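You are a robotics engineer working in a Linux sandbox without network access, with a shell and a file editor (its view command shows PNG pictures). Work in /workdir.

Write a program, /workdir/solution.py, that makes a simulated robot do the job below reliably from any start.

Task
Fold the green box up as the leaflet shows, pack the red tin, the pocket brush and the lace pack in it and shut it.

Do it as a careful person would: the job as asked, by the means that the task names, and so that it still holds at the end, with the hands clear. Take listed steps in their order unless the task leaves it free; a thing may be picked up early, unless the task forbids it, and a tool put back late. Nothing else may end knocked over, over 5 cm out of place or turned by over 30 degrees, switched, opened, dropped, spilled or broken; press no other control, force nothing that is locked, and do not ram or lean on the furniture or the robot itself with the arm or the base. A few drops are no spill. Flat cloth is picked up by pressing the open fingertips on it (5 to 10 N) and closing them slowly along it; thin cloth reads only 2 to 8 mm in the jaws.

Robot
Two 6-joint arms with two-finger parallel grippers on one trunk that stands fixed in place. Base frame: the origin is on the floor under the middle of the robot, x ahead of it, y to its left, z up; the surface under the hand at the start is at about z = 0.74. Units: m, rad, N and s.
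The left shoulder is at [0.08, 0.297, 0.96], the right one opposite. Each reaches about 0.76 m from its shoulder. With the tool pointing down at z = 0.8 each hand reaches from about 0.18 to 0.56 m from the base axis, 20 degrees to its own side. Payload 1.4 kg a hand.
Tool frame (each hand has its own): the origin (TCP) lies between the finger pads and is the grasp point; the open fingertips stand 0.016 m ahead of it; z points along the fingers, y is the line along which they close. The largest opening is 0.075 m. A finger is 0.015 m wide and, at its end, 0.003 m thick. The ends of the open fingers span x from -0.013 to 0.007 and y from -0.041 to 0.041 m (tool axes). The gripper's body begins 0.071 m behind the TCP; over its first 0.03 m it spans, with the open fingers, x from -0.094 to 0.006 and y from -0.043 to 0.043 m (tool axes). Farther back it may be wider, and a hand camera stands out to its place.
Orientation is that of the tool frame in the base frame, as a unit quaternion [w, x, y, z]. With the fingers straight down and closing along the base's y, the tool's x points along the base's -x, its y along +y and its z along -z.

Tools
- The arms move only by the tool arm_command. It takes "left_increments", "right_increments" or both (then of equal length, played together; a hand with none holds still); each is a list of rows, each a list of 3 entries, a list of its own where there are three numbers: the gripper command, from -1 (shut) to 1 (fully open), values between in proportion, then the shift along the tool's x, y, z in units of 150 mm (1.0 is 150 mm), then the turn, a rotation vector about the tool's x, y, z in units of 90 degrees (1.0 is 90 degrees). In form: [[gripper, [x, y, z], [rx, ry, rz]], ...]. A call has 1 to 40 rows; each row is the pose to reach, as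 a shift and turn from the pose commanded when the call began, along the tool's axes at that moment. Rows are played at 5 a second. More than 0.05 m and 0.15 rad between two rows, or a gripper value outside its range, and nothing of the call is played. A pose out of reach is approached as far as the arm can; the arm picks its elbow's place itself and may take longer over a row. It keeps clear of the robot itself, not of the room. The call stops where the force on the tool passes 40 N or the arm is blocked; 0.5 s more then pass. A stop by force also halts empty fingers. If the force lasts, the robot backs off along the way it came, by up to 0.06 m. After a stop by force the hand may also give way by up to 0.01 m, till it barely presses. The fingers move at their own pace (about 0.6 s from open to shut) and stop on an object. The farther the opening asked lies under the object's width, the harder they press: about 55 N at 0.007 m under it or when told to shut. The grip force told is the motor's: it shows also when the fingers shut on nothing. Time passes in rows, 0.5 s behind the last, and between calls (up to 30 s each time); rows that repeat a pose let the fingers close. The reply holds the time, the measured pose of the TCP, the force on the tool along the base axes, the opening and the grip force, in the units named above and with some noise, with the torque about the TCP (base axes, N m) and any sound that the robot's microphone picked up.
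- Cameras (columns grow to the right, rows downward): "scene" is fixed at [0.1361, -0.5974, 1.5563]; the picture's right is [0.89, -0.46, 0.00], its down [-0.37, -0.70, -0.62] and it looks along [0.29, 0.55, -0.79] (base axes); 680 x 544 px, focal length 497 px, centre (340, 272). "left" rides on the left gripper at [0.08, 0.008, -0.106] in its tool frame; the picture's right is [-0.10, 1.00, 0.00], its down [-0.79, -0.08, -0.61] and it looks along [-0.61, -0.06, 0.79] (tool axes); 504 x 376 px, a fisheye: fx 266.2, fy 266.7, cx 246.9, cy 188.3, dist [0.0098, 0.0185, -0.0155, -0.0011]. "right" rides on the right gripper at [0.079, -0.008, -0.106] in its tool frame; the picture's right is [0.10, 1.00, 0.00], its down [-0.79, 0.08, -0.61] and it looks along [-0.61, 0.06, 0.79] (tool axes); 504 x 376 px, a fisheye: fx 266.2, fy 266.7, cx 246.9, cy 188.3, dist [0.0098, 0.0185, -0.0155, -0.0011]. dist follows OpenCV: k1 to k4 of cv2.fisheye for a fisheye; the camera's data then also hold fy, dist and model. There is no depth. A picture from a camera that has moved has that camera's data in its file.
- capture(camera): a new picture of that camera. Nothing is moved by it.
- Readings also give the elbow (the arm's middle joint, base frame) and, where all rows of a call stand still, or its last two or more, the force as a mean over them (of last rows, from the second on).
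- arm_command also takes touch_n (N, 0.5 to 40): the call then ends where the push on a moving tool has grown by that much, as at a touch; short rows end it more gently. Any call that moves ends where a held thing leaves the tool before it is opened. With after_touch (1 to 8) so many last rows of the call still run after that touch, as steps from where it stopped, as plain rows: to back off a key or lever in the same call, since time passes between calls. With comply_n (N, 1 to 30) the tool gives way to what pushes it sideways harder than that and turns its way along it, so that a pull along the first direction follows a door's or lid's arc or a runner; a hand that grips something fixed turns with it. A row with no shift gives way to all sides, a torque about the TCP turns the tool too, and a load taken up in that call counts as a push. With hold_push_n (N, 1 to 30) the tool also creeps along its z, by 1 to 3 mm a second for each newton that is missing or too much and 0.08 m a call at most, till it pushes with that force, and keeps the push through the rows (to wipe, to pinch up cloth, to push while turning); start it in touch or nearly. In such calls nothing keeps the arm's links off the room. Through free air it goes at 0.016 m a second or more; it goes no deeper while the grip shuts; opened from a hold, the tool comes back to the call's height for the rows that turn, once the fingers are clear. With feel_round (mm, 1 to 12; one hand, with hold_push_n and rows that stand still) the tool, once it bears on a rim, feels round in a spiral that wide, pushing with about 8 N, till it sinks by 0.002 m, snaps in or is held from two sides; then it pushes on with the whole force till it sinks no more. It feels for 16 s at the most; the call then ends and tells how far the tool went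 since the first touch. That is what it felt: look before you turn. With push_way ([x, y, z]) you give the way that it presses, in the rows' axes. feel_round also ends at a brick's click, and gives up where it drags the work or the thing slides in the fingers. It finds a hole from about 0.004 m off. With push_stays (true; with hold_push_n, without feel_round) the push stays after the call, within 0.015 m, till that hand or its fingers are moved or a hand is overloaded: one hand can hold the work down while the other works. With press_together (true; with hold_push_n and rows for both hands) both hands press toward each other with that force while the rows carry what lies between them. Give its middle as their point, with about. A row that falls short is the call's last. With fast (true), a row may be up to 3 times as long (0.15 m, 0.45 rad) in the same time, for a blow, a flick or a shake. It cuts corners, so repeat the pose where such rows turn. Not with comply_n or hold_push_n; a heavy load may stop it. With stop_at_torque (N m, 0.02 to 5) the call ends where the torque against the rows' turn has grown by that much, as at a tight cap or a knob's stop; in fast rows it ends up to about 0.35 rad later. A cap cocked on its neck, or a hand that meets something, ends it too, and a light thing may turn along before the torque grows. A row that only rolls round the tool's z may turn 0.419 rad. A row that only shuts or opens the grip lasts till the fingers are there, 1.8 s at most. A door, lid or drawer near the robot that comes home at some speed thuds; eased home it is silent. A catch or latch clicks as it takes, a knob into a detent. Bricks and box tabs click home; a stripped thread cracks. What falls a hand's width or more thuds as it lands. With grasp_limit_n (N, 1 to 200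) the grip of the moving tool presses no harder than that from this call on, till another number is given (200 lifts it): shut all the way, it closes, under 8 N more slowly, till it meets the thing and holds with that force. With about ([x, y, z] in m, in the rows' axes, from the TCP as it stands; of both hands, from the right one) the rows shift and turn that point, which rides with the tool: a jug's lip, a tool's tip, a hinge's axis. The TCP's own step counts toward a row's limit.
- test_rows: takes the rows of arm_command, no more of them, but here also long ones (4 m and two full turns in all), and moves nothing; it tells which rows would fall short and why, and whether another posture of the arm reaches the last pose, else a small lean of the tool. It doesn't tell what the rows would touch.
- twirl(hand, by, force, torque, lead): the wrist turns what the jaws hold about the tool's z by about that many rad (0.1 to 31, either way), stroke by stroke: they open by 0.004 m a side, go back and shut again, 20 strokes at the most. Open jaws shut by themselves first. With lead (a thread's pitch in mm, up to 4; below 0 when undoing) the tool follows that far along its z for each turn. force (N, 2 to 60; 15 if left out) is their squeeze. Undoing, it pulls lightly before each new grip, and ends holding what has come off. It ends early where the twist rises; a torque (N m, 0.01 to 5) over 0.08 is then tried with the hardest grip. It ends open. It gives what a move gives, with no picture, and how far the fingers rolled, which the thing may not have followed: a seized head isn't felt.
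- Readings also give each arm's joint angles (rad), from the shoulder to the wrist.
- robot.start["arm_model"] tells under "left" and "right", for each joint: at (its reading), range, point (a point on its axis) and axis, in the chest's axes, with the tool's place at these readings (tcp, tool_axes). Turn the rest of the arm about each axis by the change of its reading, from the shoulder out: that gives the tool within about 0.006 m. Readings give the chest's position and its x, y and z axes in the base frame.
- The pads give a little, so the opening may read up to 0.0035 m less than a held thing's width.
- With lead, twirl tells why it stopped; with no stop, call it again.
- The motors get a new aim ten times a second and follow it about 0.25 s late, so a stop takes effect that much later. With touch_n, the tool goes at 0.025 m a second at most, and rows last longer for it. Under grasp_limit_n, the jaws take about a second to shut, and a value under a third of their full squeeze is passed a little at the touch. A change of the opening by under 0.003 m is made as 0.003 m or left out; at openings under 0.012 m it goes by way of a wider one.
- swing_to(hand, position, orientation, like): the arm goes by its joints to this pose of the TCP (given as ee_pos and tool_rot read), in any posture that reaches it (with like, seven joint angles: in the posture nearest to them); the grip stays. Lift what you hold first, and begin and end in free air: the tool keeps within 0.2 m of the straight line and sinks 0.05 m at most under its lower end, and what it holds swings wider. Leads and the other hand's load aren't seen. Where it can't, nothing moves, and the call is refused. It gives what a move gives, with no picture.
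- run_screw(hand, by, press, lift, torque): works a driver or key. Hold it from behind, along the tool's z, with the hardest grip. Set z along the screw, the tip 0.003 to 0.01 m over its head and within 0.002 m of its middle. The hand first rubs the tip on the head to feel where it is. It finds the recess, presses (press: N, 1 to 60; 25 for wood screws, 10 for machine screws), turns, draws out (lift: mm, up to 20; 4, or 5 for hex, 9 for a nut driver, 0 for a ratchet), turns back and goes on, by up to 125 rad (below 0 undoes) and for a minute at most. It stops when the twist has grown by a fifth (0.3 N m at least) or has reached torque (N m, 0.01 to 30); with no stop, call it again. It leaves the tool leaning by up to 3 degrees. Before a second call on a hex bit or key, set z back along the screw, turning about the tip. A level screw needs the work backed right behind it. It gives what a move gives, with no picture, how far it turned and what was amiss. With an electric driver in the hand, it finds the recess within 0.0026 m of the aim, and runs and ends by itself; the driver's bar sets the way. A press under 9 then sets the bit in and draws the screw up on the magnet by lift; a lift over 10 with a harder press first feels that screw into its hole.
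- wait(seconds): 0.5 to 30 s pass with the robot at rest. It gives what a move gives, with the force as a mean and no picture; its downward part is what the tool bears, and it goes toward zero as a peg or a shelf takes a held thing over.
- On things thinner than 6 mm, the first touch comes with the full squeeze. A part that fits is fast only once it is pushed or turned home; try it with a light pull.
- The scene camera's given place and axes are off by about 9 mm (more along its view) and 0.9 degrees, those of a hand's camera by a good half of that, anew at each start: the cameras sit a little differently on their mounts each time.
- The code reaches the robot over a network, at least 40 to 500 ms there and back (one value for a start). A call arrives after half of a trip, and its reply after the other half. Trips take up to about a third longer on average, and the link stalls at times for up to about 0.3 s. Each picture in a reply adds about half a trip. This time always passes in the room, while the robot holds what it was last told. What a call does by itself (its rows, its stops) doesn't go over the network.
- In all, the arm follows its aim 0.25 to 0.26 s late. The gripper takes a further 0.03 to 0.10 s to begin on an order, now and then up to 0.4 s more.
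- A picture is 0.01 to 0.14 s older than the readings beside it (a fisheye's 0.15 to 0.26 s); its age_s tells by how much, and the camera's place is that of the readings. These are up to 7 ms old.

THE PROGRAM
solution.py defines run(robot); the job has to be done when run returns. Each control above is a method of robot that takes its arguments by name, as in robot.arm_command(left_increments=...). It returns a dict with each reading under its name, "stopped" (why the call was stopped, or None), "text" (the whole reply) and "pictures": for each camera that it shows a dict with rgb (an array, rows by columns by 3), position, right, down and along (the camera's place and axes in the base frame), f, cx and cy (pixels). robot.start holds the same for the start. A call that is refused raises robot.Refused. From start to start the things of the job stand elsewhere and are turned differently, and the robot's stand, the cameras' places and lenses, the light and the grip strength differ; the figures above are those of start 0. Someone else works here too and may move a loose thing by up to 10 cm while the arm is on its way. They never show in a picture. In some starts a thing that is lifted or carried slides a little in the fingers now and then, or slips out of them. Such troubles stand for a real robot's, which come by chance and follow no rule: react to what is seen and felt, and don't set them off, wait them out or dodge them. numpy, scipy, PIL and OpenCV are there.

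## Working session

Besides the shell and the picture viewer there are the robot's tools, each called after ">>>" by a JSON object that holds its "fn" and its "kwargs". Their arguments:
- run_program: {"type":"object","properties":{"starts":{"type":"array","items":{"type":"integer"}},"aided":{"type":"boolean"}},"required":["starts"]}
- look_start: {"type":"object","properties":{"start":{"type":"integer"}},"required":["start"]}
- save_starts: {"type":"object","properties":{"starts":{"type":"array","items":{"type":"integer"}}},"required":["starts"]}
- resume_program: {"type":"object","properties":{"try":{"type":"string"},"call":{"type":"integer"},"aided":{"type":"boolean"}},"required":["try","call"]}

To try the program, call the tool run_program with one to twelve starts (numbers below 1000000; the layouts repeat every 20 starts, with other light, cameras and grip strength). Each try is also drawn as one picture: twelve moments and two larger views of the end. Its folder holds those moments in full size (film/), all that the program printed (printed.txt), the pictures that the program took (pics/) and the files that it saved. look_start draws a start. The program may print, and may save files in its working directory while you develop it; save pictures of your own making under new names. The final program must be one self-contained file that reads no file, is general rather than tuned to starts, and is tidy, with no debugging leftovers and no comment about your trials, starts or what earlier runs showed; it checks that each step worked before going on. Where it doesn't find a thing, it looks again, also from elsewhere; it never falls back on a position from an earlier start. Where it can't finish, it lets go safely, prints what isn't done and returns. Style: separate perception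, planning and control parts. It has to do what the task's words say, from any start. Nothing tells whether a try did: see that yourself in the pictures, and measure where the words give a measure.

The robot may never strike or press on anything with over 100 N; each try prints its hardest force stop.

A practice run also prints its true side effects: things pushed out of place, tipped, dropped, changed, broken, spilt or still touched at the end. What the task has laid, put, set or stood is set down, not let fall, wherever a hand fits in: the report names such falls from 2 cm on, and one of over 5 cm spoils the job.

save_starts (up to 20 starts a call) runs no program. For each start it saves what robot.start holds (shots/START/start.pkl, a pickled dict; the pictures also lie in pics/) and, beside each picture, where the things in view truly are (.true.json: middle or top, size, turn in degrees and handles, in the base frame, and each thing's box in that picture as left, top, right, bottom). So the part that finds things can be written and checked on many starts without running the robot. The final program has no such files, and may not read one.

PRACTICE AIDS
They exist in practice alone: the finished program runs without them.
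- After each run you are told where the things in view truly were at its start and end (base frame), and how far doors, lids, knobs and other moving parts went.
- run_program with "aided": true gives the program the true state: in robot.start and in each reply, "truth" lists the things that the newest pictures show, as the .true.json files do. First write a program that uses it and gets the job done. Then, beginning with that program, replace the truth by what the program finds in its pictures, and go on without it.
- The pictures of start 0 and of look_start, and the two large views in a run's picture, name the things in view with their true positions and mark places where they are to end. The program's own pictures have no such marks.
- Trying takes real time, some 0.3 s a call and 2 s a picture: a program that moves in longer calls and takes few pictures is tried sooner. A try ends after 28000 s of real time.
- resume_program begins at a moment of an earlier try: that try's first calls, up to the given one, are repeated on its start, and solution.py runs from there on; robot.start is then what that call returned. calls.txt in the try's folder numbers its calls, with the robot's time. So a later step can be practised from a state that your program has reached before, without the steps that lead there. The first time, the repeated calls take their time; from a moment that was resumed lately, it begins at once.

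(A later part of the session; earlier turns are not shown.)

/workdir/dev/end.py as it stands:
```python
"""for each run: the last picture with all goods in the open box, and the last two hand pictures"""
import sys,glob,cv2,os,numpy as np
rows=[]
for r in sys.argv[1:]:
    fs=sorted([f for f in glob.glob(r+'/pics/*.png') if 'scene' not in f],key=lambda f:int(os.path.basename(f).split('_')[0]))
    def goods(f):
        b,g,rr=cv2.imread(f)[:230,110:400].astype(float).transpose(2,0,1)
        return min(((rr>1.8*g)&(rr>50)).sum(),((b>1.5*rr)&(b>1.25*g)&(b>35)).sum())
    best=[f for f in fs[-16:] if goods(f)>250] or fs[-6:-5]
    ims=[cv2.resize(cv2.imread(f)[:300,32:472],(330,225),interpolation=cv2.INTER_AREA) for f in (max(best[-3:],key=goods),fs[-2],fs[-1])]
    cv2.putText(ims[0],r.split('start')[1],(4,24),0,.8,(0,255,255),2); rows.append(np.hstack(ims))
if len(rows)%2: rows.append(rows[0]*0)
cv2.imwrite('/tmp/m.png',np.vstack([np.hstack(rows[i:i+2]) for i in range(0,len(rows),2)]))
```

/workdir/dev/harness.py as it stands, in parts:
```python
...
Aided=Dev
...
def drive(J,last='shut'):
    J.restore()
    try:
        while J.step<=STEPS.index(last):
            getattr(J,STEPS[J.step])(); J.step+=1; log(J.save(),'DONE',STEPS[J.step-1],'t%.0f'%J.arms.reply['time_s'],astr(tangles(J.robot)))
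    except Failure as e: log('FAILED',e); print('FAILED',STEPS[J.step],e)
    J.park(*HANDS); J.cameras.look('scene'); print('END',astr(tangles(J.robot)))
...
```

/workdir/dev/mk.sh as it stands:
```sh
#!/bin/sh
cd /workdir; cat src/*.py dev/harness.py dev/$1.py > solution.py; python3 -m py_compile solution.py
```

>>> {"fn": "run_program", "kwargs": {"starts": [201,203,204,205,208,210,211,215,206,219,212,218]}}

```text
start 201: the program ran to its end; ended at 2468 s after 1017 calls; force stops 0; side effects: none; picture: runs/099_start201/film.png
truly, at the start (base frame, m): green box middle [0.428, -0.223, 0.741], turned 145.0 degrees; red tin middle [0.513, 0.211, 0.757], turned -119.0 degrees; green box inside top [0.427, -0.224, 0.743], turned 145.0 degrees; pocket brush middle [0.588, 0.17, 0.758], turned -119.0 degrees; lace pack middle [0.658, 0.132, 0.756], turned -119.0 degrees; green box right side middle [0.329, -0.154, 0.741], turned to 0.0 degrees (shut 90.0, open 0.0); green box right back ear middle [0.268, -0.242, 0.741], turned to 0.0 degrees (shut 90.0, open 0.0); green box right front ear middle [0.391, -0.066, 0.741], turned to -0.0 degrees (shut 90.0, open 0.0); green box back wall middle [0.365, -0.314, 0.741], turned to -0.0 degrees (shut 90.0, open 0.0); green box right lid wing middle [0.212, -0.34, 0.741], turned to 0.0 degrees (shut 90.0, open 0.0); green box front wall middle [0.492, -0.132, 0.741], turned to -0.0 degrees (shut 90.0, open 0.0); green box wall top middle [0.51, -0.106, 0.741], turned to -0.0 degrees (shut 90.0, open 0.0); green box lid middle [0.304, -0.4, 0.741], turned to -0.0 degrees (shut 90.0, open 0.0); green box inner wall middle [0.529, -0.08, 0.741], turned to -0.0 degrees (shut 90.0, open 0.0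); green box left side middle [0.527, -0.292, 0.741], turned to -0.0 degrees (shut 90.0, open 0.0); green box left back ear middle [0.465, -0.38, 0.741], turned to 0.0 degrees (shut 90.0, open 0.0)
truly, at the end (base frame, m): green box middle [0.391, -0.093, 0.741], turned -173.0 degrees; green box inside top [0.391, -0.095, 0.743], turned -173.0 degrees; green box right back ear middle [0.339, -0.179, 0.771], turned to 89.5 degrees (shut 90.0, open 0.0)
truly, parts that move: green box right side turns from 90 (shut) to 0 (open) degrees: 0 at the start, 0 to 152.8 on the way, 89.8 at the end; green box right back ear turns from 90 (shut) to 0 (open) degrees: 0 at the start, -46 to 150.9 on the way, 89.5 at the end; green box right front ear turns from 90 (shut) to 0 (open) degrees: -0 at the start, -45.7 to 151 on the way, 89.6 at the end; green box back wall turns from 90 (shut) to 0 (open) degrees: -0 at the start, -1 to 90.4 on the way, 87.8 at the end; green box right lid wing turns from 90 (shut) to 0 (open) degrees: 0 at the start, 0 to 154.5 on the way, 91.8 at the end; green box front wall turns from 90 (shut) to 0 (open) degrees: -0 at the start, -2.4 to 90.5 on the way, 89.5 at the end; green box wall top turns from 90 (shut) to 0 (open) degrees: -0 at the start, -4.9 to 96.8 on the way, 92.5 at the end; green box lid turns from 90 (shut) to 0 (open) degrees: -0 at the start, -0.6 to 91.4 on the way, 91.4 at the end

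start 203: the program ran to its end; ended at 2126 s after 973 calls; force stops 1, the hardest at 40 N; side effects: none; picture: runs/099_start203/film.png
truly, at the start (base frame, m): green box middle [0.519, -0.04, 0.741], turned 143.0 degrees; red tin middle [0.589, 0.328, 0.757], turned 96.0 degrees; green box inside top [0.518, -0.042, 0.743], turned 143.0 degrees; pocket brush middle [0.504, 0.319, 0.758], turned 96.0 degrees; lace pack middle [0.424, 0.311, 0.756], turned 96.0 degrees; green box right back ear middle [0.358, -0.054, 0.741], turned to 0.0 degrees (shut 90.0, open 0.0); green box right lid wing middle [0.3, -0.151, 0.741], turned to 0.0 degrees (shut 90.0, open 0.0); green box right side middle [0.423, 0.032, 0.741], turned to -0.0 degrees (shut 90.0, open 0.0); green box back wall middle [0.453, -0.129, 0.741], turned to -0.0 degrees (shut 90.0, open 0.0); green box lid middle [0.39, -0.213, 0.741], turned to 0.0 degrees (shut 90.0, open 0.0); green box right front ear middle [0.488, 0.118, 0.741], turned to -0.0 degrees (shut 90.0, open 0.0); green box lid flap middle [0.329, -0.294, 0.741], turned to 0.0 degrees (shut 90.0, open 0.0); green box front wall middle [0.586, 0.048, 0.741], turned to -0.0 degrees (shut 90.0, open 0.0); green box left back ear middle [0.551, -0.199, 0.741], turned to 0.0 degrees (shut 90.0, open 0.0); green box left lid wing middle [0.475, -0.282, 0.741], turned to 0.0 degrees (shut 90.0, open 0.0); green box wall top middle [0.605, 0.074, 0.741], turned to -0.0 degrees (shut 90.0, open 0.0)
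truly, at the end (base frame, m): green box middle [0.399, -0.062, 0.741], turned -161.0 degrees; goods board middle [0.514, 0.32, 0.744], turned 96.0 degrees
truly, parts that move: green box right back ear turns from 90 (shut) to 0 (open) degrees: 0 at the start, -65.7 to 145.5 on the way, 89.5 at the end; green box right lid wing turns from 90 (shut) to 0 (open) degrees: 0 at the start, 0 to 161.2 on the way, 95.5 at the end; green box right side turns from 90 (shut) to 0 (open) degrees: -0 at the start, -0 to 158.7 on the way, 90.2 at the end; green box back wall turns from 90 (shut) to 0 (open) degrees: -0 at the start, -0.2 to 90.4 on the way, 87.9 at the end; green box lid turns from 90 (shut) to 0 (open) degrees: 0 at the start, -0.5 to 92.6 on the way, 92.6 at the end; green box right front ear turns from 90 (shut) to 0 (open) degrees: -0 at the start, -65.4 to 150 on the way, 89.6 at the end; green box lid flap turns from 90 (shut) to 0 (open) degrees: 0 at the start, 0 to 124.4 on the way, 87.2 at the end; green box front wall turns from 90 (shut) to 0 (open) degrees: -0 at the start, -2.2 to 90.5 on the way, 89.5 at the end

start 204: the program ran to its end; ended at 2080 s after 889 calls; force stops 0; side effects: none; picture: runs/099_start204/film.png
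truly, at the start (base frame, m): green box middle [0.463, -0.084, 0.741], turned 152.0 degrees; red tin middle [0.405, 0.172, 0.757], turned -69.0 degrees; green box inside top [0.462, -0.086, 0.743], turned 152.0 degrees; pocket brush middle [0.484, 0.203, 0.758], turned -69.0 degrees; lace pack middle [0.559, 0.232, 0.756], turned -69.0 degrees; green box right back ear middle [0.306, -0.122, 0.741], turned to 0.0 degrees (shut 90.0, open 0.0); green box right side middle [0.357, -0.027, 0.741], turned to -0.0 degrees (shut 90.0, open 0.0); green box right lid wing middle [0.263, -0.226, 0.741], turned to 0.0 degrees (shut 90.0, open 0.0); green box back wall middle [0.411, -0.182, 0.741], turned to -0.0 degrees (shut 90.0, open 0.0); green box lid middle [0.361, -0.275, 0.741], turned to 0.0 degrees (shut 90.0, open 0.0); green box right front ear middle [0.408, 0.067, 0.741], turned to -0.0 degrees (shut 90.0, open 0.0); green box front wall middle [0.516, 0.013, 0.741], turned to -0.0 degrees (shut 90.0, open 0.0); green box lid flap middle [0.313, -0.364, 0.741], turned to 0.0 degrees (shut 90.0, open 0.0); green box left back ear middle [0.518, -0.236, 0.741], turned to 0.0 degrees (shut 90.0, open 0.0); green box wall top middle [0.531, 0.042, 0.741], turned to -0.0 degrees (shut 90.0, open 0.0); green box left lid wing middle [0.455, -0.33, 0.741], turned to 0.0 degrees (shut 90.0, open 0.0)
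truly, at the end (base frame, m): green box middle [0.379, -0.13, 0.741], turned -175.0 degrees; green box inside top [0.379, -0.132, 0.743], turned -175.0 degrees; green box right back ear middle [0.324, -0.214, 0.77], turned to 89.5 degrees (shut 90.0, open 0.0); goods board middle [0.474, 0.201, 0.744], turned -69.0 degrees; green box back wall middle [0.386, -0.212, 0.771], turned to 87.9 degrees (shut 90.0, open 0.0)
truly, parts that move: green box right back ear turns from 90 (shut) to 0 (open) degrees: 0 at the start, -67.9 to 149.4 on the way, 89.5 at the end; green box right side turns from 90 (shut) to 0 (open) degrees: -0 at the start, -0 to 159.4 on the way, 90.1 at the end; green box right lid wing turns from 90 (shut) to 0 (open) degrees: 0 at the start, 0 to 159.9 on the way, 94.6 at the end; green box back wall turns from 90 (shut) to 0 (open) degrees: -0 at the start, -0.9 to 90.4 on the way, 87.9 at the end; green box lid turns from 90 (shut) to 0 (open) degrees: 0 at the start, -0.6 to 92.9 on the way, 92.9 at the end; green box right front ear turns from 90 (shut) to 0 (open) degrees: -0 at the start, -67.6 to 150.7 on the way, 89.6 at the end; green box front wall turns from 90 (shut) to 0 (open) degrees: -0 at the start, -2.1 to 90.5 on the way, 89.5 at the end; green box lid flap turns from 90 (shut) to 0 (open) degrees: 0 at the start, 0 to 124.6 on the way, 86.9 at the end

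start 205: the program ran to its end; ended at 1847 s after 861 calls; force stops 0; side effects: none; picture: runs/099_start205/film.png
truly, at the start (base frame, m): green box middle [0.453, -0.288, 0.741], turned -167.0 degrees; red tin middle [0.592, 0.113, 0.757], turned 38.0 degrees; green box inside top [0.454, -0.29, 0.743], turned -167.0 degrees; pocket brush middle [0.54, 0.18, 0.758], turned 38.0 degrees; lace pack middle [0.49, 0.243, 0.756], turned 38.0 degrees; green box right front ear middle [0.312, -0.21, 0.741], turned to -0.0 degrees (shut 90.0, open 0.0); green box right side middle [0.336, -0.315, 0.741], turned to -0.0 degrees (shut 90.0, open 0.0); green box front wall middle [0.429, -0.18, 0.741], turned to -0.0 degrees (shut 90.0, open 0.0); green box wall top middle [0.422, -0.149, 0.741], turned to -0.0 degrees (shut 90.0, open 0.0); green box inner wall middle [0.415, -0.118, 0.741], turned to 0.0 degrees (shut 90.0, open 0.0); green box right back ear middle [0.36, -0.42, 0.741], turned to 0.0 degrees (shut 90.0, open 0.0); green box back wall middle [0.478, -0.396, 0.741], turned to -0.0 degrees (shut 90.0, open 0.0); green box left front ear middle [0.547, -0.157, 0.741], turned to -0.0 degrees (shut 90.0, open 0.0); green box left side middle [0.571, -0.262, 0.741], turned to -0.0 degrees (shut 90.0, open 0.0); green box left back ear middle [0.595, -0.367, 0.741], turned to 0.0 degrees (shut 90.0, open 0.0); green box right lid wing middle [0.395, -0.527, 0.741], turned to 0.0 degrees (shut 90.0, open 0.0)
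truly, at the end (base frame, m): green box middle [0.395, -0.108, 0.741], turned -174.0 degrees
truly, parts that move: green box right front ear turns from 90 (shut) to 0 (open) degrees: -0 at the start, -59.6 to 150 on the way, 89.6 at the end; green box right side turns from 90 (shut) to 0 (open) degrees: -0 at the start, -0 to 157.1 on the way, 90.2 at the end; green box front wall turns from 90 (shut) to 0 (open) degrees: -0 at the start, -2.8 to 90.5 on the way, 89.5 at the end; green box wall top turns from 90 (shut) to 0 (open) degrees: -0 at the start, -5.3 to 97.8 on the way, 93.8 at the end; green box inner wall turns from 90 (shut) to 0 (open) degrees: 0 at the start, 0 to 110.3 on the way, 85.5 at the end; green box right back ear turns from 90 (shut) to 0 (open) degrees: 0 at the start, -59.9 to 150.5 on the way, 89.5 at the end; green box back wall turns from 90 (shut) to 0 (open) degrees: -0 at the start, -0.5 to 90.4 on the way, 87.8 at the end; green box left front ear turns from 90 (shut) to 0 (open) degrees: -0 at the start, -59.8 to 151.4 on the way, 89.6 at the end

start 208: the program ran to its end; ended at 2003 s after 902 calls; force stops 0; side effects: none; picture: runs/099_start208/film.png
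truly, at the start (base frame, m): green box middle [0.483, -0.057, 0.741], turned -165.0 degrees; red tin middle [0.542, 0.251, 0.757], turned -106.0 degrees; green box inside top [0.483, -0.058, 0.743], turned -165.0 degrees; pocket brush middle [0.624, 0.228, 0.758], turned -106.0 degrees; lace pack middle [0.701, 0.205, 0.756], turned -106.0 degrees; green box right front ear middle [0.338, 0.015, 0.741], turned to -0.0 degrees (shut 90.0, open 0.0); green box right side middle [0.367, -0.089, 0.741], turned to -0.0 degrees (shut 90.0, open 0.0); green box right back ear middle [0.395, -0.192, 0.741], turned to 0.0 degrees (shut 90.0, open 0.0); green box front wall middle [0.453, 0.05, 0.741], turned to -0.0 degrees (shut 90.0, open 0.0); green box wall top middle [0.445, 0.081, 0.741], turned to -0.0 degrees (shut 90.0, open 0.0); green box inner wall middle [0.436, 0.112, 0.741], turned to -0.0 degrees (shut 90.0, open 0.0); green box back wall middle [0.512, -0.163, 0.741], turned to -0.0 degrees (shut 90.0, open 0.0); green box right lid wing middle [0.436, -0.298, 0.741], turned to 0.0 degrees (shut 90.0, open 0.0); green box left front ear middle [0.57, 0.079, 0.741], turned to -0.0 degrees (shut 90.0, open 0.0); green box left side middle [0.599, -0.025, 0.741], turned to 0.0 degrees (shut 90.0, open 0.0); goods board middle [0.614, 0.23, 0.744], turned -106.0 degrees
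truly, at the end (base frame, m): green box middle [0.4, -0.077, 0.741], turned -167.0 degrees
truly, parts that move: green box right front ear turns from 90 (shut) to 0 (open) degrees: -0 at the start, -51.2 to 151 on the way, 89.6 at the end; green box right side turns from 90 (shut) to 0 (open) degrees: -0 at the start, -0 to 154.5 on the way, 89.9 at the end; green box right back ear turns from 90 (shut) to 0 (open) degrees: 0 at the start, -51.5 to 151.2 on the way, 89.5 at the end; green box front wall turns from 90 (shut) to 0 (open) degrees: -0 at the start, -1.9 to 90.5 on the way, 89.5 at the end; green box wall top turns from 90 (shut) to 0 (open) degrees: -0 at the start, -4.2 to 98.2 on the way, 94.3 at the end; green box inner wall turns from 90 (shut) to 0 (open) degrees: -0 at the start, -0 to 110.5 on the way, 85 at the end; green box back wall turns from 90 (shut) to 0 (open) degrees: -0 at the start, -0.5 to 90.4 on the way, 88 at the end; green box right lid wing turns from 90 (shut) to 0 (open) degrees: 0 at the start, 0 to 156.1 on the way, 92 at the end

start 210: the program ran to its end; ended at 2101 s after 972 calls; force stops 0; side effects: none; picture: runs/099_start210/film.png
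truly, at the start (base frame, m): green box middle [0.285, -0.21, 0.741], turned -163.0 degrees; red tin middle [0.405, 0.219, 0.757], turned 135.0 degrees; green box inside top [0.285, -0.212, 0.743], turned -163.0 degrees; pocket brush middle [0.344, 0.159, 0.758], turned 135.0 degrees; lace pack middle [0.287, 0.103, 0.756], turned 135.0 degrees; green box front wall middle [0.253, -0.104, 0.741], turned to -0.0 degrees (shut 90.0, open 0.0); goods board middle [0.351, 0.166, 0.744], turned 135.0 degrees; green box left front ear middle [0.369, -0.072, 0.741], turned to -0.0 degrees (shut 90.0, open 0.0); green box wall top middle [0.243, -0.073, 0.741], turned to -0.0 degrees (shut 90.0, open 0.0); green box left side middle [0.4, -0.175, 0.741], turned to 0.0 degrees (shut 90.0, open 0.0); green box inner wall middle [0.234, -0.042, 0.741], turned to -0.0 degrees (shut 90.0, open 0.0); green box right front ear middle [0.138, -0.142, 0.741], turned to -0.0 degrees (shut 90.0, open 0.0); green box right side middle [0.169, -0.245, 0.741], turned to -0.0 degrees (shut 90.0, open 0.0); green box back wall middle [0.317, -0.316, 0.741], turned to -0.0 degrees (shut 90.0, open 0.0); green box left back ear middle [0.431, -0.278, 0.741], turned to 0.0 degrees (shut 90.0, open 0.0); green box right back ear middle [0.201, -0.348, 0.741], turned to 0.0 degrees (shut 90.0, open 0.0)
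truly, at the end (base frame, m): goods board middle [0.351, 0.166, 0.744], turned 135.0 degrees
truly, parts that move: green box front wall turns from 90 (shut) to 0 (open) degrees: -0 at the start, -0.1 to 90.5 on the way, 89.5 at the end; green box left front ear turns from 90 (shut) to 0 (open) degrees: -0 at the start, -27.8 to 151.3 on the way, 89.6 at the end; green box wall top turns from 90 (shut) to 0 (open) degrees: -0 at the start, -0.4 to 97 on the way, 90.9 at the end; green box left side turns from 90 (shut) to 0 (open) degrees: 0 at the start, 0 to 148.2 on the way, 89.4 at the end; green box inner wall turns from 90 (shut) to 0 (open) degrees: -0 at the start, -0 to 109.2 on the way, 88.4 at the end; green box right front ear turns from 90 (shut) to 0 (open) degrees: -0 at the start, -56.4 to 150.8 on the way, 89.6 at the end; green box right side turns from 90 (shut) to 0 (open) degrees: -0 at the start, -0 to 156 on the way, 89.6 at the end; green box back wall turns from 90 (shut) to 0 (open) degrees: -0 at the start, -0.7 to 90.4 on the way, 87.8 at the end

start 211: the program ran to its end; ended at 2447 s after 954 calls; force stops 0; side effects: none; picture: runs/099_start211/film.png
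truly, at the start (base frame, m): green box middle [0.441, -0.197, 0.741], turned -179.0 degrees; red tin middle [0.593, 0.067, 0.757], turned 79.0 degrees; green box inside top [0.441, -0.199, 0.743], turned -179.0 degrees; pocket brush middle [0.51, 0.084, 0.758], turned 79.0 degrees; lace pack middle [0.432, 0.1, 0.756], turned 79.0 degrees; green box right front ear middle [0.318, -0.092, 0.741], turned to -0.0 degrees (shut 90.0, open 0.0); green box right side middle [0.32, -0.2, 0.741], turned to -0.0 degrees (shut 90.0, open 0.0); green box front wall middle [0.439, -0.086, 0.741], turned to -0.0 degrees (shut 90.0, open 0.0); green box right back ear middle [0.322, -0.307, 0.741], turned to 0.0 degrees (shut 90.0, open 0.0); green box wall top middle [0.438, -0.054, 0.741], turned to -0.0 degrees (shut 90.0, open 0.0); green box inner wall middle [0.437, -0.022, 0.741], turned to 0.0 degrees (shut 90.0, open 0.0); green box back wall middle [0.443, -0.308, 0.741], turned to -0.0 degrees (shut 90.0, open 0.0); green box left front ear middle [0.559, -0.087, 0.741], turned to -0.0 degrees (shut 90.0, open 0.0); green box left side middle [0.561, -0.195, 0.741], turned to -0.0 degrees (shut 90.0, open 0.0); green box right lid wing middle [0.336, -0.419, 0.741], turned to 0.0 degrees (shut 90.0, open 0.0); green box lid middle [0.445, -0.413, 0.741], turned to 0.0 degrees (shut 90.0, open 0.0)
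truly, at the end (base frame, m): green box middle [0.373, -0.089, 0.741], turned -161.0 degrees
truly, parts that move: green box right front ear turns from 90 (shut) to 0 (open) degrees: -0 at the start, -69.3 to 151.6 on the way, 89.6 at the end; green box right side turns from 90 (shut) to 0 (open) degrees: -0 at the start, -0 to 159.7 on the way, 89.8 at the end; green box front wall turns from 90 (shut) to 0 (open) degrees: -0 at the start, -2.4 to 90.5 on the way, 89.5 at the end; green box right back ear turns from 90 (shut) to 0 (open) degrees: 0 at the start, -69.6 to 148 on the way, 89.5 at the end; green box wall top turns from 90 (shut) to 0 (open) degrees: -0 at the start, -4.9 to 97.8 on the way, 94.3 at the end; green box inner wall turns from 90 (shut) to 0 (open) degrees: 0 at the start, 0 to 110 on the way, 85 at the end; green box back wall turns from 90 (shut) to 0 (open) degrees: -0 at the start, -0.8 to 90.4 on the way, 87.9 at the end; green box left front ear turns from 90 (shut) to 0 (open) degrees: -0 at the start, -70.9 to 151.1 on the way, 89.6 at the end

start 215: the program ran to its end; ended at 2207 s after 906 calls; force stops 0; side effects: none; picture: runs/099_start215/film.png
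truly, at the start (base frame, m): green box middle [0.421, -0.168, 0.741], turned 149.0 degrees; red tin middle [0.497, 0.258, 0.757], turned 106.0 degrees; green box inside top [0.42, -0.17, 0.743], turned 149.0 degrees; pocket brush middle [0.415, 0.235, 0.758], turned 106.0 degrees; lace pack middle [0.338, 0.213, 0.756], turned 106.0 degrees; green box right side middle [0.318, -0.105, 0.741], turned to -0.0 degrees (shut 90.0, open 0.0); green box right back ear middle [0.262, -0.197, 0.741], turned to 0.0 degrees (shut 90.0, open 0.0); green box right front ear middle [0.374, -0.014, 0.741], turned to -0.0 degrees (shut 90.0, open 0.0); green box back wall middle [0.364, -0.263, 0.741], turned to -0.0 degrees (shut 90.0, open 0.0); green box front wall middle [0.479, -0.074, 0.741], turned to -0.0 degrees (shut 90.0, open 0.0); green box right lid wing middle [0.213, -0.299, 0.741], turned to 0.0 degrees (shut 90.0, open 0.0); goods board middle [0.425, 0.237, 0.744], turned 106.0 degrees; green box wall top middle [0.496, -0.046, 0.741], turned to -0.0 degrees (shut 90.0, open 0.0); green box lid middle [0.309, -0.353, 0.741], turned to 0.0 degrees (shut 90.0, open 0.0); green box inner wall middle [0.512, -0.019, 0.741], turned to 0.0 degrees (shut 90.0, open 0.0); green box left side middle [0.524, -0.231, 0.741], turned to -0.0 degrees (shut 90.0, open 0.0)
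truly, at the end (base frame, m): goods board middle [0.427, 0.237, 0.744], turned 106.0 degrees
truly, parts that move: green box right side turns from 90 (shut) to 0 (open) degrees: -0 at the start, -0 to 155.2 on the way, 90.2 at the end; green box right back ear turns from 90 (shut) to 0 (open) degrees: 0 at the start, -53.7 to 151.3 on the way, 89.5 at the end; green box right front ear turns from 90 (shut) to 0 (open) degrees: -0 at the start, -53.4 to 152.2 on the way, 89.6 at the end; green box back wall turns from 90 (shut) to 0 (open) degrees: -0 at the start, -1.5 to 90.4 on the way, 87.8 at the end; green box front wall turns from 90 (shut) to 0 (open) degrees: -0 at the start, -0.8 to 90.5 on the way, 89.5 at the end; green box right lid wing turns from 90 (shut) to 0 (open) degrees: 0 at the start, 0 to 156.6 on the way, 92.6 at the end; green box wall top turns from 90 (shut) to 0 (open) degrees: -0 at the start, -3 to 98 on the way, 93.9 at the end; green box lid turns from 90 (shut) to 0 (open) degrees: 0 at the start, -0.7 to 91.8 on the way, 91.8 at the end

start 206: the program ran to its end; ended at 2039 s after 921 calls; force stops 0; side effects: none; picture: runs/099_start206/film.png
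truly, at the start (base frame, m): green box middle [0.394, -0.192, 0.741], turned -4.0 degrees; red tin middle [0.238, 0.274, 0.757], turned -96.0 degrees; green box inside top [0.395, -0.19, 0.743], turned -4.0 degrees; pocket brush middle [0.323, 0.265, 0.758], turned -96.0 degrees; lace pack middle [0.402, 0.256, 0.756], turned -96.0 degrees; green box left side middle [0.274, -0.184, 0.741], turned to -0.0 degrees (shut 90.0, open 0.0); green box left back ear middle [0.281, -0.077, 0.741], turned to 0.0 degrees (shut 90.0, open 0.0); goods board middle [0.313, 0.266, 0.744], turned -96.0 degrees; green box lid flap middle [0.414, 0.125, 0.741], turned to 0.0 degrees (shut 90.0, open 0.0); green box back wall middle [0.401, -0.081, 0.741], turned to -0.0 degrees (shut 90.0, open 0.0); green box left lid wing middle [0.299, 0.034, 0.741], turned to 0.0 degrees (shut 90.0, open 0.0); green box left front ear middle [0.268, -0.292, 0.741], turned to -0.0 degrees (shut 90.0, open 0.0); green box lid middle [0.408, 0.024, 0.741], turned to 0.0 degrees (shut 90.0, open 0.0); green box front wall middle [0.388, -0.303, 0.741], turned to -0.0 degrees (shut 90.0, open 0.0); green box wall top middle [0.386, -0.335, 0.741], turned to -0.0 degrees (shut 90.0, open 0.0); green box right side middle [0.515, -0.199, 0.741], turned to -0.0 degrees (shut 90.0, open 0.0)
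truly, at the end (base frame, m): goods board middle [0.313, 0.266, 0.744], turned -96.0 degrees; green box back wall middle [0.425, 0.165, 0.771], turned to 87.8 degrees (shut 90.0, open 0.0); green box left lid wing middle [0.322, 0.111, 0.777], turned to 92.3 degrees (shut 90.0, open 0.0); green box left side middle [0.316, 0.109, 0.771], turned to 90.3 degrees (shut 90.0, open 0.0); green box lid middle [0.406, 0.092, 0.799], turned to 92.2 degrees (shut 90.0, open 0.0)
truly, parts that move: green box left side turns from 90 (shut) to 0 (open) degrees: -0 at the start, -0 to 152.2 on the way, 90.3 at the end; green box left back ear turns from 90 (shut) to 0 (open) degrees: 0 at the start, -43.6 to 151.1 on the way, 89.5 at the end; green box lid flap turns from 90 (shut) to 0 (open) degrees: 0 at the start, 0 to 123.7 on the way, 87.6 at the end; green box back wall turns from 90 (shut) to 0 (open) degrees: -0 at the start, -0.7 to 90.4 on the way, 87.8 at the end; green box left lid wing turns from 90 (shut) to 0 (open) degrees: 0 at the start, 0 to 156.3 on the way, 92.3 at the end; green box left front ear turns from 90 (shut) to 0 (open) degrees: -0 at the start, -43.3 to 151.4 on the way, 89.6 at the end; green box lid turns from 90 (shut) to 0 (open) degrees: 0 at the start, -0.7 to 92.2 on the way, 92.2 at the end; green box front wall turns from 90 (shut) to 0 (open) degrees: -0 at the start, -0.5 to 90.5 on the way, 89.5 at the end

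start 219: the program ran to its end; ended at 2634 s after 1120 calls; force stops 0; side effects: none; picture: runs/099_start219/film.png
truly, at the start (base frame, m): green box middle [0.313, -0.161, 0.741], turned -167.0 degrees; red tin middle [0.386, 0.136, 0.757], turned 92.0 degrees; green box inside top [0.313, -0.163, 0.743], turned -167.0 degrees; pocket brush middle [0.301, 0.133, 0.758], turned 92.0 degrees; lace pack middle [0.221, 0.131, 0.756], turned 92.0 degrees; goods board middle [0.311, 0.134, 0.744], turned 92.0 degrees; green box front wall middle [0.289, -0.053, 0.741], turned to -0.0 degrees (shut 90.0, open 0.0); green box wall top middle [0.282, -0.021, 0.741], turned to -0.0 degrees (shut 90.0, open 0.0); green box inner wall middle [0.275, 0.01, 0.741], turned to -0.0 degrees (shut 90.0, open 0.0); green box left side middle [0.431, -0.135, 0.741], turned to 0.0 degrees (shut 90.0, open 0.0); green box right side middle [0.195, -0.187, 0.741], turned to -0.0 degrees (shut 90.0, open 0.0); green box left front ear middle [0.407, -0.03, 0.741], turned to -0.0 degrees (shut 90.0, open 0.0); green box right front ear middle [0.172, -0.082, 0.741], turned to -0.0 degrees (shut 90.0, open 0.0); green box back wall middle [0.337, -0.269, 0.741], turned to -0.0 degrees (shut 90.0, open 0.0); green box left back ear middle [0.454, -0.24, 0.741], turned to 0.0 degrees (shut 90.0, open 0.0); green box right back ear middle [0.219, -0.292, 0.741], turned to 0.0 degrees (shut 90.0, open 0.0)
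truly, at the end (base frame, m): green box middle [0.374, -0.058, 0.742], turned 158.0 degrees; red tin middle [0.386, 0.136, 0.757], turned 92.0 degrees; green box inside top [0.374, -0.06, 0.743], turned 158.0 degrees; pocket brush middle [0.301, 0.133, 0.758], turned 92.0 degrees; lace pack middle [0.221, 0.131, 0.756], turned 92.0 degrees; green box lid flap middle [0.256, -0.353, 0.742], turned to 0.0 degrees (shut 90.0, open 0.0); goods board middle [0.311, 0.134, 0.744], turned 92.0 degrees; green box right lid wing middle [0.191, -0.222, 0.742], turned to 0.3 degrees (shut 90.0, open 0.0)
truly, parts that move: green box front wall turns from 90 (shut) to 0 (open) degrees: -0 at the start, -1.6 to 90.6 on the way, 52.1 at the end; green box wall top turns from 90 (shut) to 0 (open) degrees: -0 at the start, -2.2 to 93.4 on the way, 35.6 at the end; green box inner wall turns from 90 (shut) to 0 (open) degrees: -0 at the start, -0 to 127.5 on the way, 74.9 at the end; green box left side turns from 90 (shut) to 0 (open) degrees: 0 at the start, 0 to 159.9 on the way, 91.4 at the end; green box right side turns from 90 (shut) to 0 (open) degrees: -0 at the start, -0 to 158.8 on the way, 91.4 at the end; green box left front ear turns from 90 (shut) to 0 (open) degrees: -0 at the start, -69 to 151.4 on the way, 89.1 at the end; green box right front ear turns from 90 (shut) to 0 (open) degrees: -0 at the start, -65.2 to 145.6 on the way, 88.5 at the end; green box back wall turns from 90 (shut) to 0 (open) degrees: -0 at the start, -0.3 to 3.2 on the way, -0 at the end
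Stopped: the front wall does not stay up. Not done: front wall, flap and wings, back wall, packing, shutting.

start 212: the program ran to its end; ended at 2400 s after 1011 calls; force stops 0; side effects: none; picture: runs/099_start212/film.png
truly, at the start (base frame, m): green box middle [0.47, -0.167, 0.741], turned 164.0 degrees; red tin middle [0.423, 0.208, 0.757], turned -118.0 degrees; green box inside top [0.469, -0.169, 0.743], turned 164.0 degrees; pocket brush middle [0.497, 0.167, 0.758], turned -118.0 degrees; lace pack middle [0.568, 0.129, 0.756], turned -118.0 degrees; green box right side middle [0.354, -0.134, 0.741], turned to -0.0 degrees (shut 90.0, open 0.0); green box right front ear middle [0.383, -0.031, 0.741], turned to -0.0 degrees (shut 90.0, open 0.0); green box right back ear middle [0.324, -0.238, 0.741], turned to 0.0 degrees (shut 90.0, open 0.0); green box front wall middle [0.5, -0.06, 0.741], turned to -0.0 degrees (shut 90.0, open 0.0); green box back wall middle [0.439, -0.274, 0.741], turned to -0.0 degrees (shut 90.0, open 0.0); green box wall top middle [0.509, -0.029, 0.741], turned to -0.0 degrees (shut 90.0, open 0.0); green box right lid wing middle [0.304, -0.348, 0.741], turned to 0.0 degrees (shut 90.0, open 0.0); green box inner wall middle [0.517, 0.001, 0.741], turned to -0.0 degrees (shut 90.0, open 0.0); goods board middle [0.489, 0.172, 0.744], turned -118.0 degrees; green box lid middle [0.411, -0.375, 0.741], turned to 0.0 degrees (shut 90.0, open 0.0); green box left side middle [0.586, -0.2, 0.741], turned to 0.0 degrees (shut 90.0, open 0.0)
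truly, at the end (base frame, m): green box middle [0.385, -0.107, 0.741], turned -175.0 degrees; green box right back ear middle [0.329, -0.191, 0.77], turned to 89.5 degrees (shut 90.0, open 0.0)
truly, parts that move: green box right side turns from 90 (shut) to 0 (open) degrees: -0 at the start, -0 to 156.5 on the way, 90.1 at the end; green box right front ear turns from 90 (shut) to 0 (open) degrees: -0 at the start, -58.6 to 151.7 on the way, 89.6 at the end; green box right back ear turns from 90 (shut) to 0 (open) degrees: 0 at the start, -58.9 to 150.8 on the way, 89.5 at the end; green box front wall turns from 90 (shut) to 0 (open) degrees: -0 at the start, -2.3 to 90.5 on the way, 89.5 at the end; green box back wall turns from 90 (shut) to 0 (open) degrees: -0 at the start, -0.9 to 90.4 on the way, 87.9 at the end; green box wall top turns from 90 (shut) to 0 (open) degrees: -0 at the start, -4.9 to 97.5 on the way, 94.5 at the end; green box right lid wing turns from 90 (shut) to 0 (open) degrees: 0 at the start, 0 to 155.1 on the way, 89.8 at the end; green box inner wall turns from 90 (shut) to 0 (open) degrees: -0 at the start, -0 to 110.1 on the way, 84.8 at the end

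start 218: the program ran to its end; ended at 2429 s after 1002 calls; force stops 0; side effects: none; picture: runs/099_start218/film.png
truly, at the start (base frame, m): green box middle [0.302, -0.256, 0.741], turned 143.0 degrees; red tin middle [0.457, 0.129, 0.757], turned 98.0 degrees; green box inside top [0.301, -0.257, 0.743], turned 143.0 degrees; pocket brush middle [0.372, 0.117, 0.758], turned 98.0 degrees; lace pack middle [0.293, 0.106, 0.756], turned 98.0 degrees; green box front wall middle [0.369, -0.168, 0.741], turned to -0.0 degrees (shut 90.0, open 0.0); goods board middle [0.382, 0.119, 0.744], turned 98.0 degrees; green box wall top middle [0.389, -0.143, 0.741], turned to -0.0 degrees (shut 90.0, open 0.0); green box left front ear middle [0.463, -0.244, 0.741], turned to -0.0 degrees (shut 90.0, open 0.0); green box inner wall middle [0.408, -0.117, 0.741], turned to -0.0 degrees (shut 90.0, open 0.0); green box left side middle [0.398, -0.33, 0.741], turned to -0.0 degrees (shut 90.0, open 0.0); green box right front ear middle [0.272, -0.097, 0.741], turned to -0.0 degrees (shut 90.0, open 0.0); green box right side middle [0.206, -0.183, 0.741], turned to 0.0 degrees (shut 90.0, open 0.0); green box back wall middle [0.234, -0.344, 0.741], turned to -0.0 degrees (shut 90.0, open 0.0); green box left back ear middle [0.332, -0.415, 0.741], turned to 0.0 degrees (shut 90.0, open 0.0); green box right back ear middle [0.141, -0.268, 0.741], turned to 0.0 degrees (shut 90.0, open 0.0)
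truly, at the end (base frame, m): goods board middle [0.382, 0.119, 0.744], turned 98.0 degrees
truly, parts that move: green box front wall turns from 90 (shut) to 0 (open) degrees: -0 at the start, -1.5 to 90.5 on the way, 89.5 at the end; green box wall top turns from 90 (shut) to 0 (open) degrees: -0 at the start, -3.3 to 97.6 on the way, 90.9 at the end; green box left front ear turns from 90 (shut) to 0 (open) degrees: -0 at the start, -27.9 to 151.4 on the way, 89.6 at the end; green box inner wall turns from 90 (shut) to 0 (open) degrees: -0 at the start, -0 to 108.4 on the way, 88.4 at the end; green box left side turns from 90 (shut) to 0 (open) degrees: -0 at the start, -0 to 148.3 on the way, 89.4 at the end; green box right front ear turns from 90 (shut) to 0 (open) degrees: -0 at the start, -52.1 to 150.3 on the way, 89.6 at the end; green box right side turns from 90 (shut) to 0 (open) degrees: 0 at the start, 0 to 154.7 on the way, 90.1 at the end; green box back wall turns from 90 (shut) to 0 (open) degrees: -0 at the start, -0.8 to 90.4 on the way, 87.8 at the end
```

```bash
cd /workdir; cmp solution.py dev/solution_099.py && echo same; python3 dev/end.py runs/099_*; wc -c runs/099_*/printed.txt
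```

```text
same
  0 runs/099_start201/printed.txt
  0 runs/099_start203/printed.txt
  0 runs/099_start204/printed.txt
  0 runs/099_start205/printed.txt
  0 runs/099_start206/printed.txt
  0 runs/099_start208/printed.txt
  0 runs/099_start210/printed.txt
  0 runs/099_start211/printed.txt
  0 runs/099_start212/printed.txt
  0 runs/099_start215/printed.txt
  0 runs/099_start218/printed.txt
110 runs/099_start219/printed.txt
110 total
```

View /tmp/m.png

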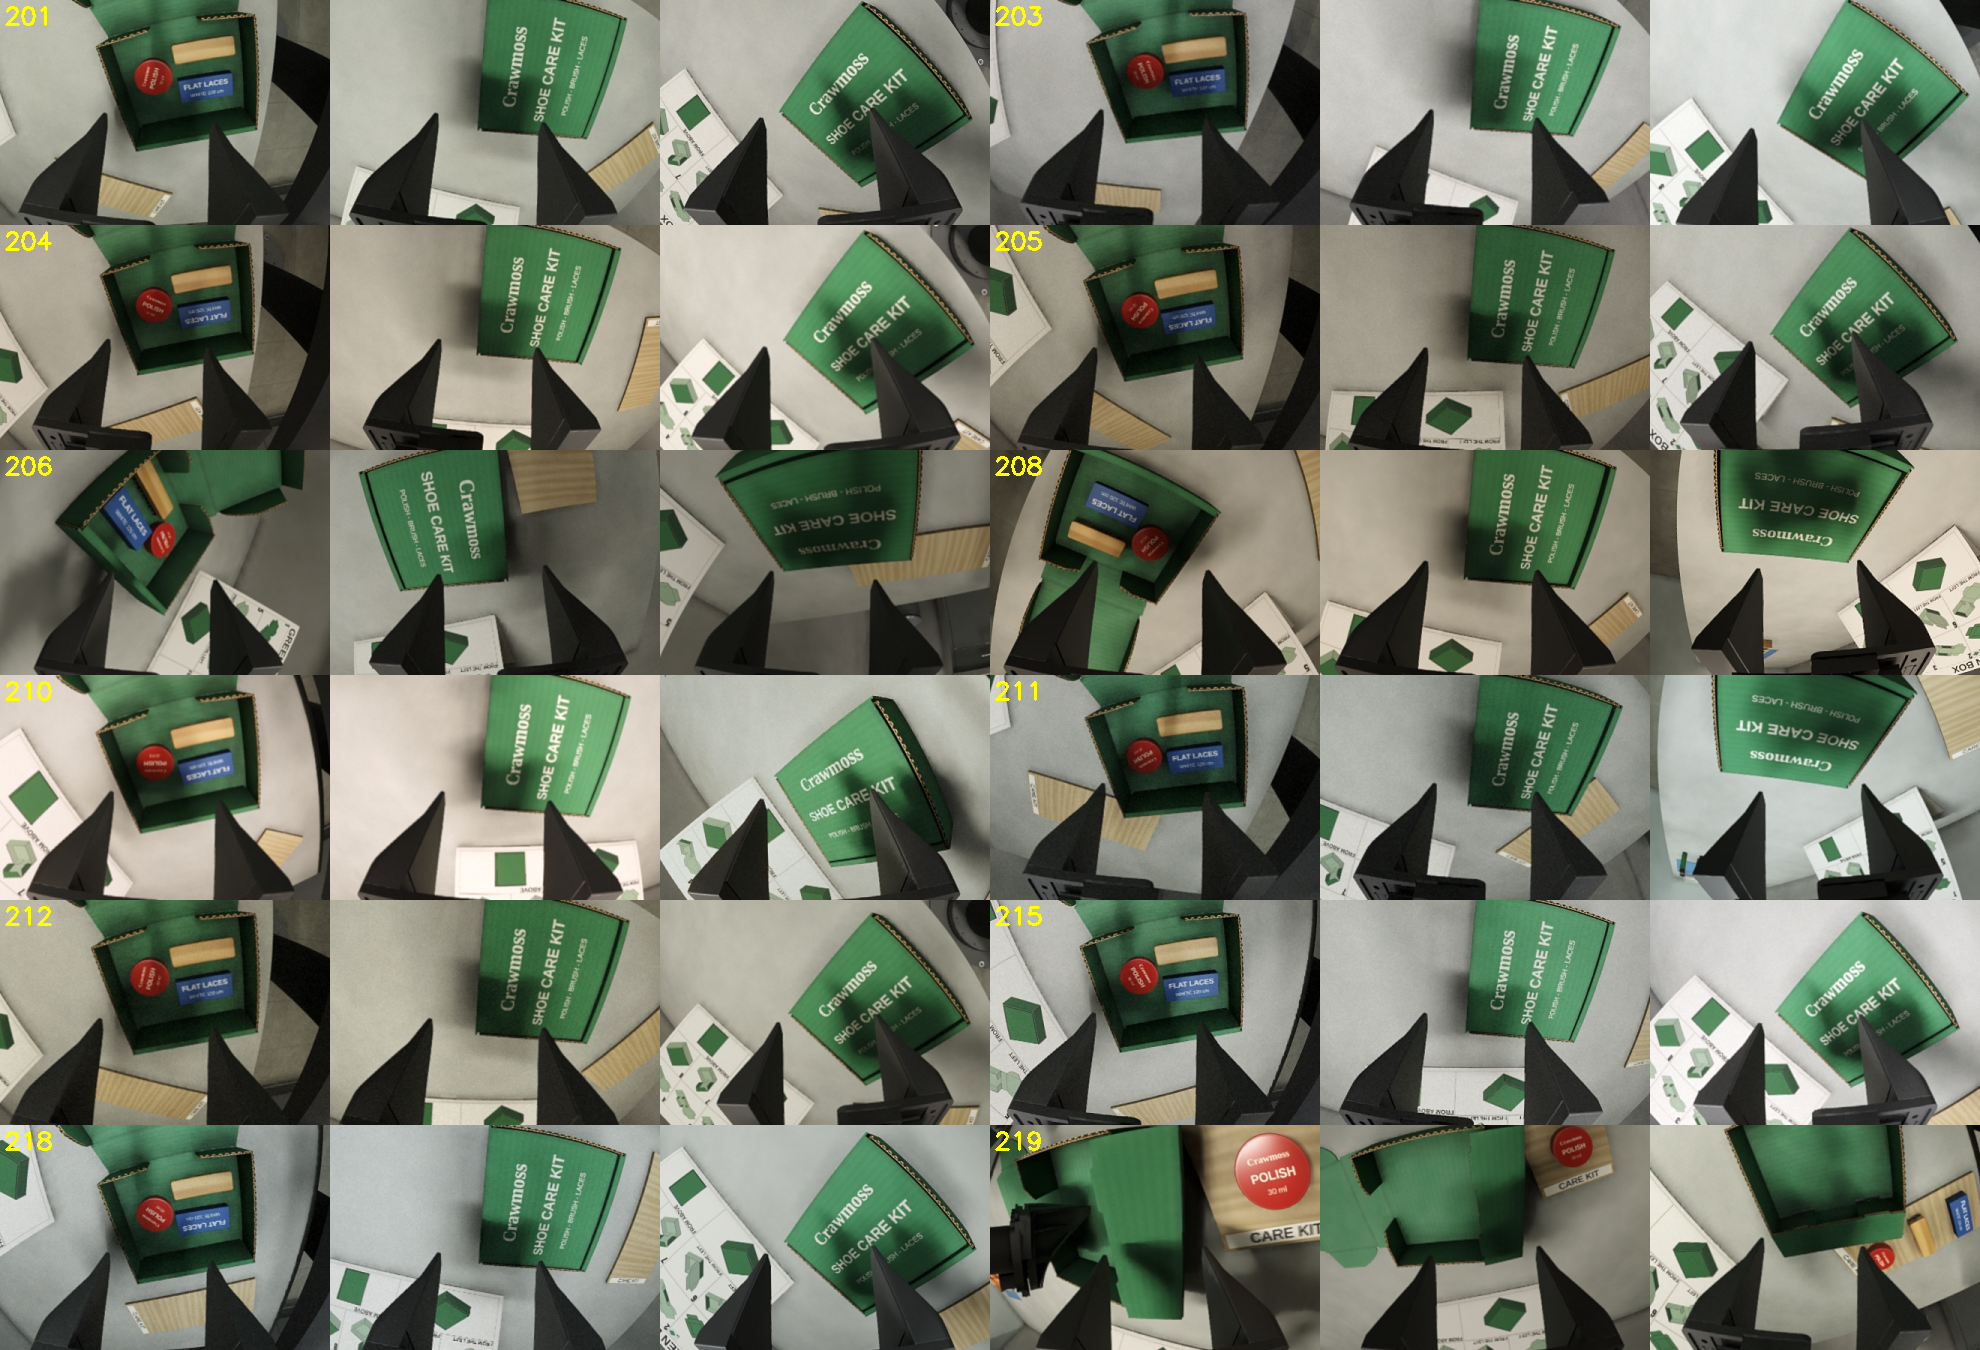

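```bash
cd /workdir; cat > dev/x5.py <<'E'
def run(robot): drive(Aided(robot),'roll_front')
E
sh dev/mk.sh x5; ls runs/099_start219 runs/099_start219/pics | tail -60 | tr '\n' ' '; cat dev/mont.py; cat dev/r8.py
```

```text
849_left.json 849_left.png 850_scene.json 850_scene.png 853_left.json 853_left.png 856_left.json 856_left.png 860_right.json 860_right.png 863_right.json 863_right.png 868_left.json 868_left.png 884_left.json 884_left.png 885_scene.json 885_scene.png 889_left.json 889_left.png 890_scene.json 890_scene.png 893_left.json 893_left.png 896_left.json 896_left.png 900_right.json 900_right.png 903_right.json 903_right.png 908_left.json 908_left.png 949_left.json 949_left.png 950_scene.json 950_scene.png 954_left.json 954_left.png 955_scene.json 955_scene.png 958_left.json 958_left.png 961_left.json 961_left.png 965_right.json 965_right.png 968_right.json 968_right.png 973_left.json 973_left.png 989_left.json 989_left.png 990_scene.json 990_scene.png 994_left.json 994_left.png 995_scene.json 995_scene.png 998_left.json 998_left.png import sys,cv2,numpy as np
out=sys.argv[1]; cols=int(sys.argv[2]); w=int(sys.argv[3]); fs=sys.argv[4:]
ims=[]
for f in fs:
    im=cv2.imread(f); im=cv2.resize(im,(w,int(w*0.78)),interpolation=cv2.INTER_AREA if w<im.shape[1] else cv2.INTER_CUBIC)
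    cv2.putText(im,f.split('/')[-1][:-4],(4,16),0,0.5,(0,255,255),1); ims.append(im)
while len(ims)%cols: ims.append(ims[0]*0)
cv2.imwrite(out,np.vstack([np.hstack(ims[i:i+cols]) for i in range(0,len(ims),cols)]))
def run(robot):
    J=Aided(robot); J.restore(); spyroll(J); J.station=FRONT_STATION
    J.perform(J.prepare(roll_action)); J.cameras.look('scene'); print('END',astr(tangles(J.robot)),J.arms.clicks)
```

>>> {"fn": "run_program", "kwargs": {"starts": [219,239], "aided": true}}

```text
start 219: the program ran to its end; ended at 1627 s after 664 calls; force stops 0; side effects: none; picture: runs/100_start219/film.png
truly, at the start (base frame, m): green box middle [0.313, -0.161, 0.741], turned -167.0 degrees; red tin middle [0.386, 0.136, 0.757], turned 92.0 degrees; green box inside top [0.313, -0.163, 0.743], turned -167.0 degrees; pocket brush middle [0.301, 0.133, 0.758], turned 92.0 degrees; lace pack middle [0.221, 0.131, 0.756], turned 92.0 degrees; goods board middle [0.311, 0.134, 0.744], turned 92.0 degrees; green box front wall middle [0.289, -0.053, 0.741], turned to -0.0 degrees (shut 90.0, open 0.0); green box wall top middle [0.282, -0.021, 0.741], turned to -0.0 degrees (shut 90.0, open 0.0); green box inner wall middle [0.275, 0.01, 0.741], turned to -0.0 degrees (shut 90.0, open 0.0); green box left side middle [0.431, -0.135, 0.741], turned to 0.0 degrees (shut 90.0, open 0.0); green box right side middle [0.195, -0.187, 0.741], turned to -0.0 degrees (shut 90.0, open 0.0); green box left front ear middle [0.407, -0.03, 0.741], turned to -0.0 degrees (shut 90.0, open 0.0); green box right front ear middle [0.172, -0.082, 0.741], turned to -0.0 degrees (shut 90.0, open 0.0); green box back wall middle [0.337, -0.269, 0.741], turned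 to -0.0 degrees (shut 90.0, open 0.0); green box left back ear middle [0.454, -0.24, 0.741], turned to 0.0 degrees (shut 90.0, open 0.0); green box right back ear middle [0.219, -0.292, 0.741], turned to 0.0 degrees (shut 90.0, open 0.0)
truly, at the end (base frame, m): green box middle [0.358, -0.169, 0.742], turned -175.0 degrees; red tin middle [0.386, 0.136, 0.757], turned 92.0 degrees; green box inside top [0.358, -0.171, 0.743], turned -175.0 degrees; pocket brush middle [0.301, 0.133, 0.758], turned 92.0 degrees; lace pack middle [0.221, 0.131, 0.756], turned 92.0 degrees; green box right lid wing middle [0.269, -0.398, 0.742], turned to 0.3 degrees (shut 90.0, open 0.0); goods board middle [0.311, 0.134, 0.744], turned 92.0 degrees; green box lid flap middle [0.387, -0.485, 0.742], turned to 0.1 degrees (shut 90.0, open 0.0)
truly, parts that move: green box front wall turns from 90 (shut) to 0 (open) degrees: -0 at the start, -2.5 to 90.6 on the way, 89.5 at the end; green box wall top turns from 90 (shut) to 0 (open) degrees: -0 at the start, -5 to 97.4 on the way, 93.5 at the end; green box inner wall turns from 90 (shut) to 0 (open) degrees: -0 at the start, -0 to 110.1 on the way, 85.8 at the end; green box left side turns from 90 (shut) to 0 (open) degrees: 0 at the start, 0 to 160.6 on the way, 90.2 at the end; green box right side turns from 90 (shut) to 0 (open) degrees: -0 at the start, -0 to 159.8 on the way, 90.2 at the end; green box left front ear turns from 90 (shut) to 0 (open) degrees: -0 at the start, -71.9 to 151.2 on the way, 89.6 at the end; green box right front ear turns from 90 (shut) to 0 (open) degrees: -0 at the start, -69.4 to 151.2 on the way, 89.6 at the end; green box back wall turns from 90 (shut) to 0 (open) degrees: -0 at the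 start, -1.5 to 0.4 on the way, -0.1 at the end
END fr90 ri94 in86 s+90 fe+90 be+88 s-90 fe-90 be-89

start 239: the program ran to its end; ended at 1430 s after 622 calls; force stops 0; side effects: none; picture: runs/100_start239/film.png
truly, at the start (base frame, m): green box middle [0.313, -0.161, 0.741], turned -167.0 degrees; red tin middle [0.386, 0.136, 0.757], turned 92.0 degrees; green box inside top [0.314, -0.163, 0.743], turned -167.0 degrees; pocket brush middle [0.301, 0.133, 0.758], turned 92.0 degrees; lace pack middle [0.221, 0.131, 0.756], turned 92.0 degrees; goods board middle [0.311, 0.134, 0.744], turned 92.0 degrees; green box inner wall middle [0.275, 0.01, 0.741], turned to -0.0 degrees (shut 90.0, open 0.0); green box wall top middle [0.282, -0.021, 0.741], turned to -0.0 degrees (shut 90.0, open 0.0); green box front wall middle [0.289, -0.053, 0.741], turned to -0.0 degrees (shut 90.0, open 0.0); green box left front ear middle [0.407, -0.03, 0.741], turned to -0.0 degrees (shut 90.0, open 0.0); green box right side middle [0.195, -0.187, 0.741], turned to -0.0 degrees (shut 90.0, open 0.0); green box left side middle [0.431, -0.135, 0.741], turned to 0.0 degrees (shut 90.0, open 0.0); green box right front ear middle [0.172, -0.082, 0.741], turned to -0.0 degrees (shut 90.0, open 0.0); green box back wall middle [0.337, -0.269, 0.741], turned to -0.0 degrees (shut 90.0, open 0.0); green box right back ear middle [0.219, -0.292, 0.741], turned to 0.0 degrees (shut 90.0, open 0.0); green box left back ear middle [0.454, -0.24, 0.741], turned to 0.0 degrees (shut 90.0, open 0.0)
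truly, at the end (base frame, m): green box middle [0.433, -0.135, 0.742], turned 144.0 degrees; red tin middle [0.386, 0.136, 0.757], turned 92.0 degrees; green box inside top [0.432, -0.137, 0.743], turned 144.0 degrees; pocket brush middle [0.301, 0.133, 0.758], turned 92.0 degrees; lace pack middle [0.221, 0.131, 0.756], turned 92.0 degrees; green box lid flap middle [0.248, -0.392, 0.742], turned to 0.0 degrees (shut 90.0, open 0.0); goods board middle [0.311, 0.134, 0.744], turned 92.0 degrees
truly, parts that move: green box inner wall turns from 90 (shut) to 0 (open) degrees: -0 at the start, -0 to 110.4 on the way, 85.5 at the end; green box wall top turns from 90 (shut) to 0 (open) degrees: -0 at the start, -4.3 to 97.4 on the way, 93.8 at the end; green box front wall turns from 90 (shut) to 0 (open) degrees: -0 at the start, -1.9 to 90.5 on the way, 89.5 at the end; green box left front ear turns from 90 (shut) to 0 (open) degrees: -0 at the start, -64.9 to 151 on the way, 89.6 at the end; green box right side turns from 90 (shut) to 0 (open) degrees: -0 at the start, -0 to 159.6 on the way, 91.3 at the end; green box left side turns from 90 (shut) to 0 (open) degrees: 0 at the start, 0 to 158.8 on the way, 90.3 at the end; green box right front ear turns from 90 (shut) to 0 (open) degrees: -0 at the start, -68.3 to 150.2 on the way, 89.6 at the end; green box back wall turns from 90 (shut) to 0 (open) degrees: -0 at the start, -0.2 to 0.4 on the way, -0 at the end
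END fr90 ri94 in86 s+91 fe+90 be+88 s-90 fe-90 be-88
```

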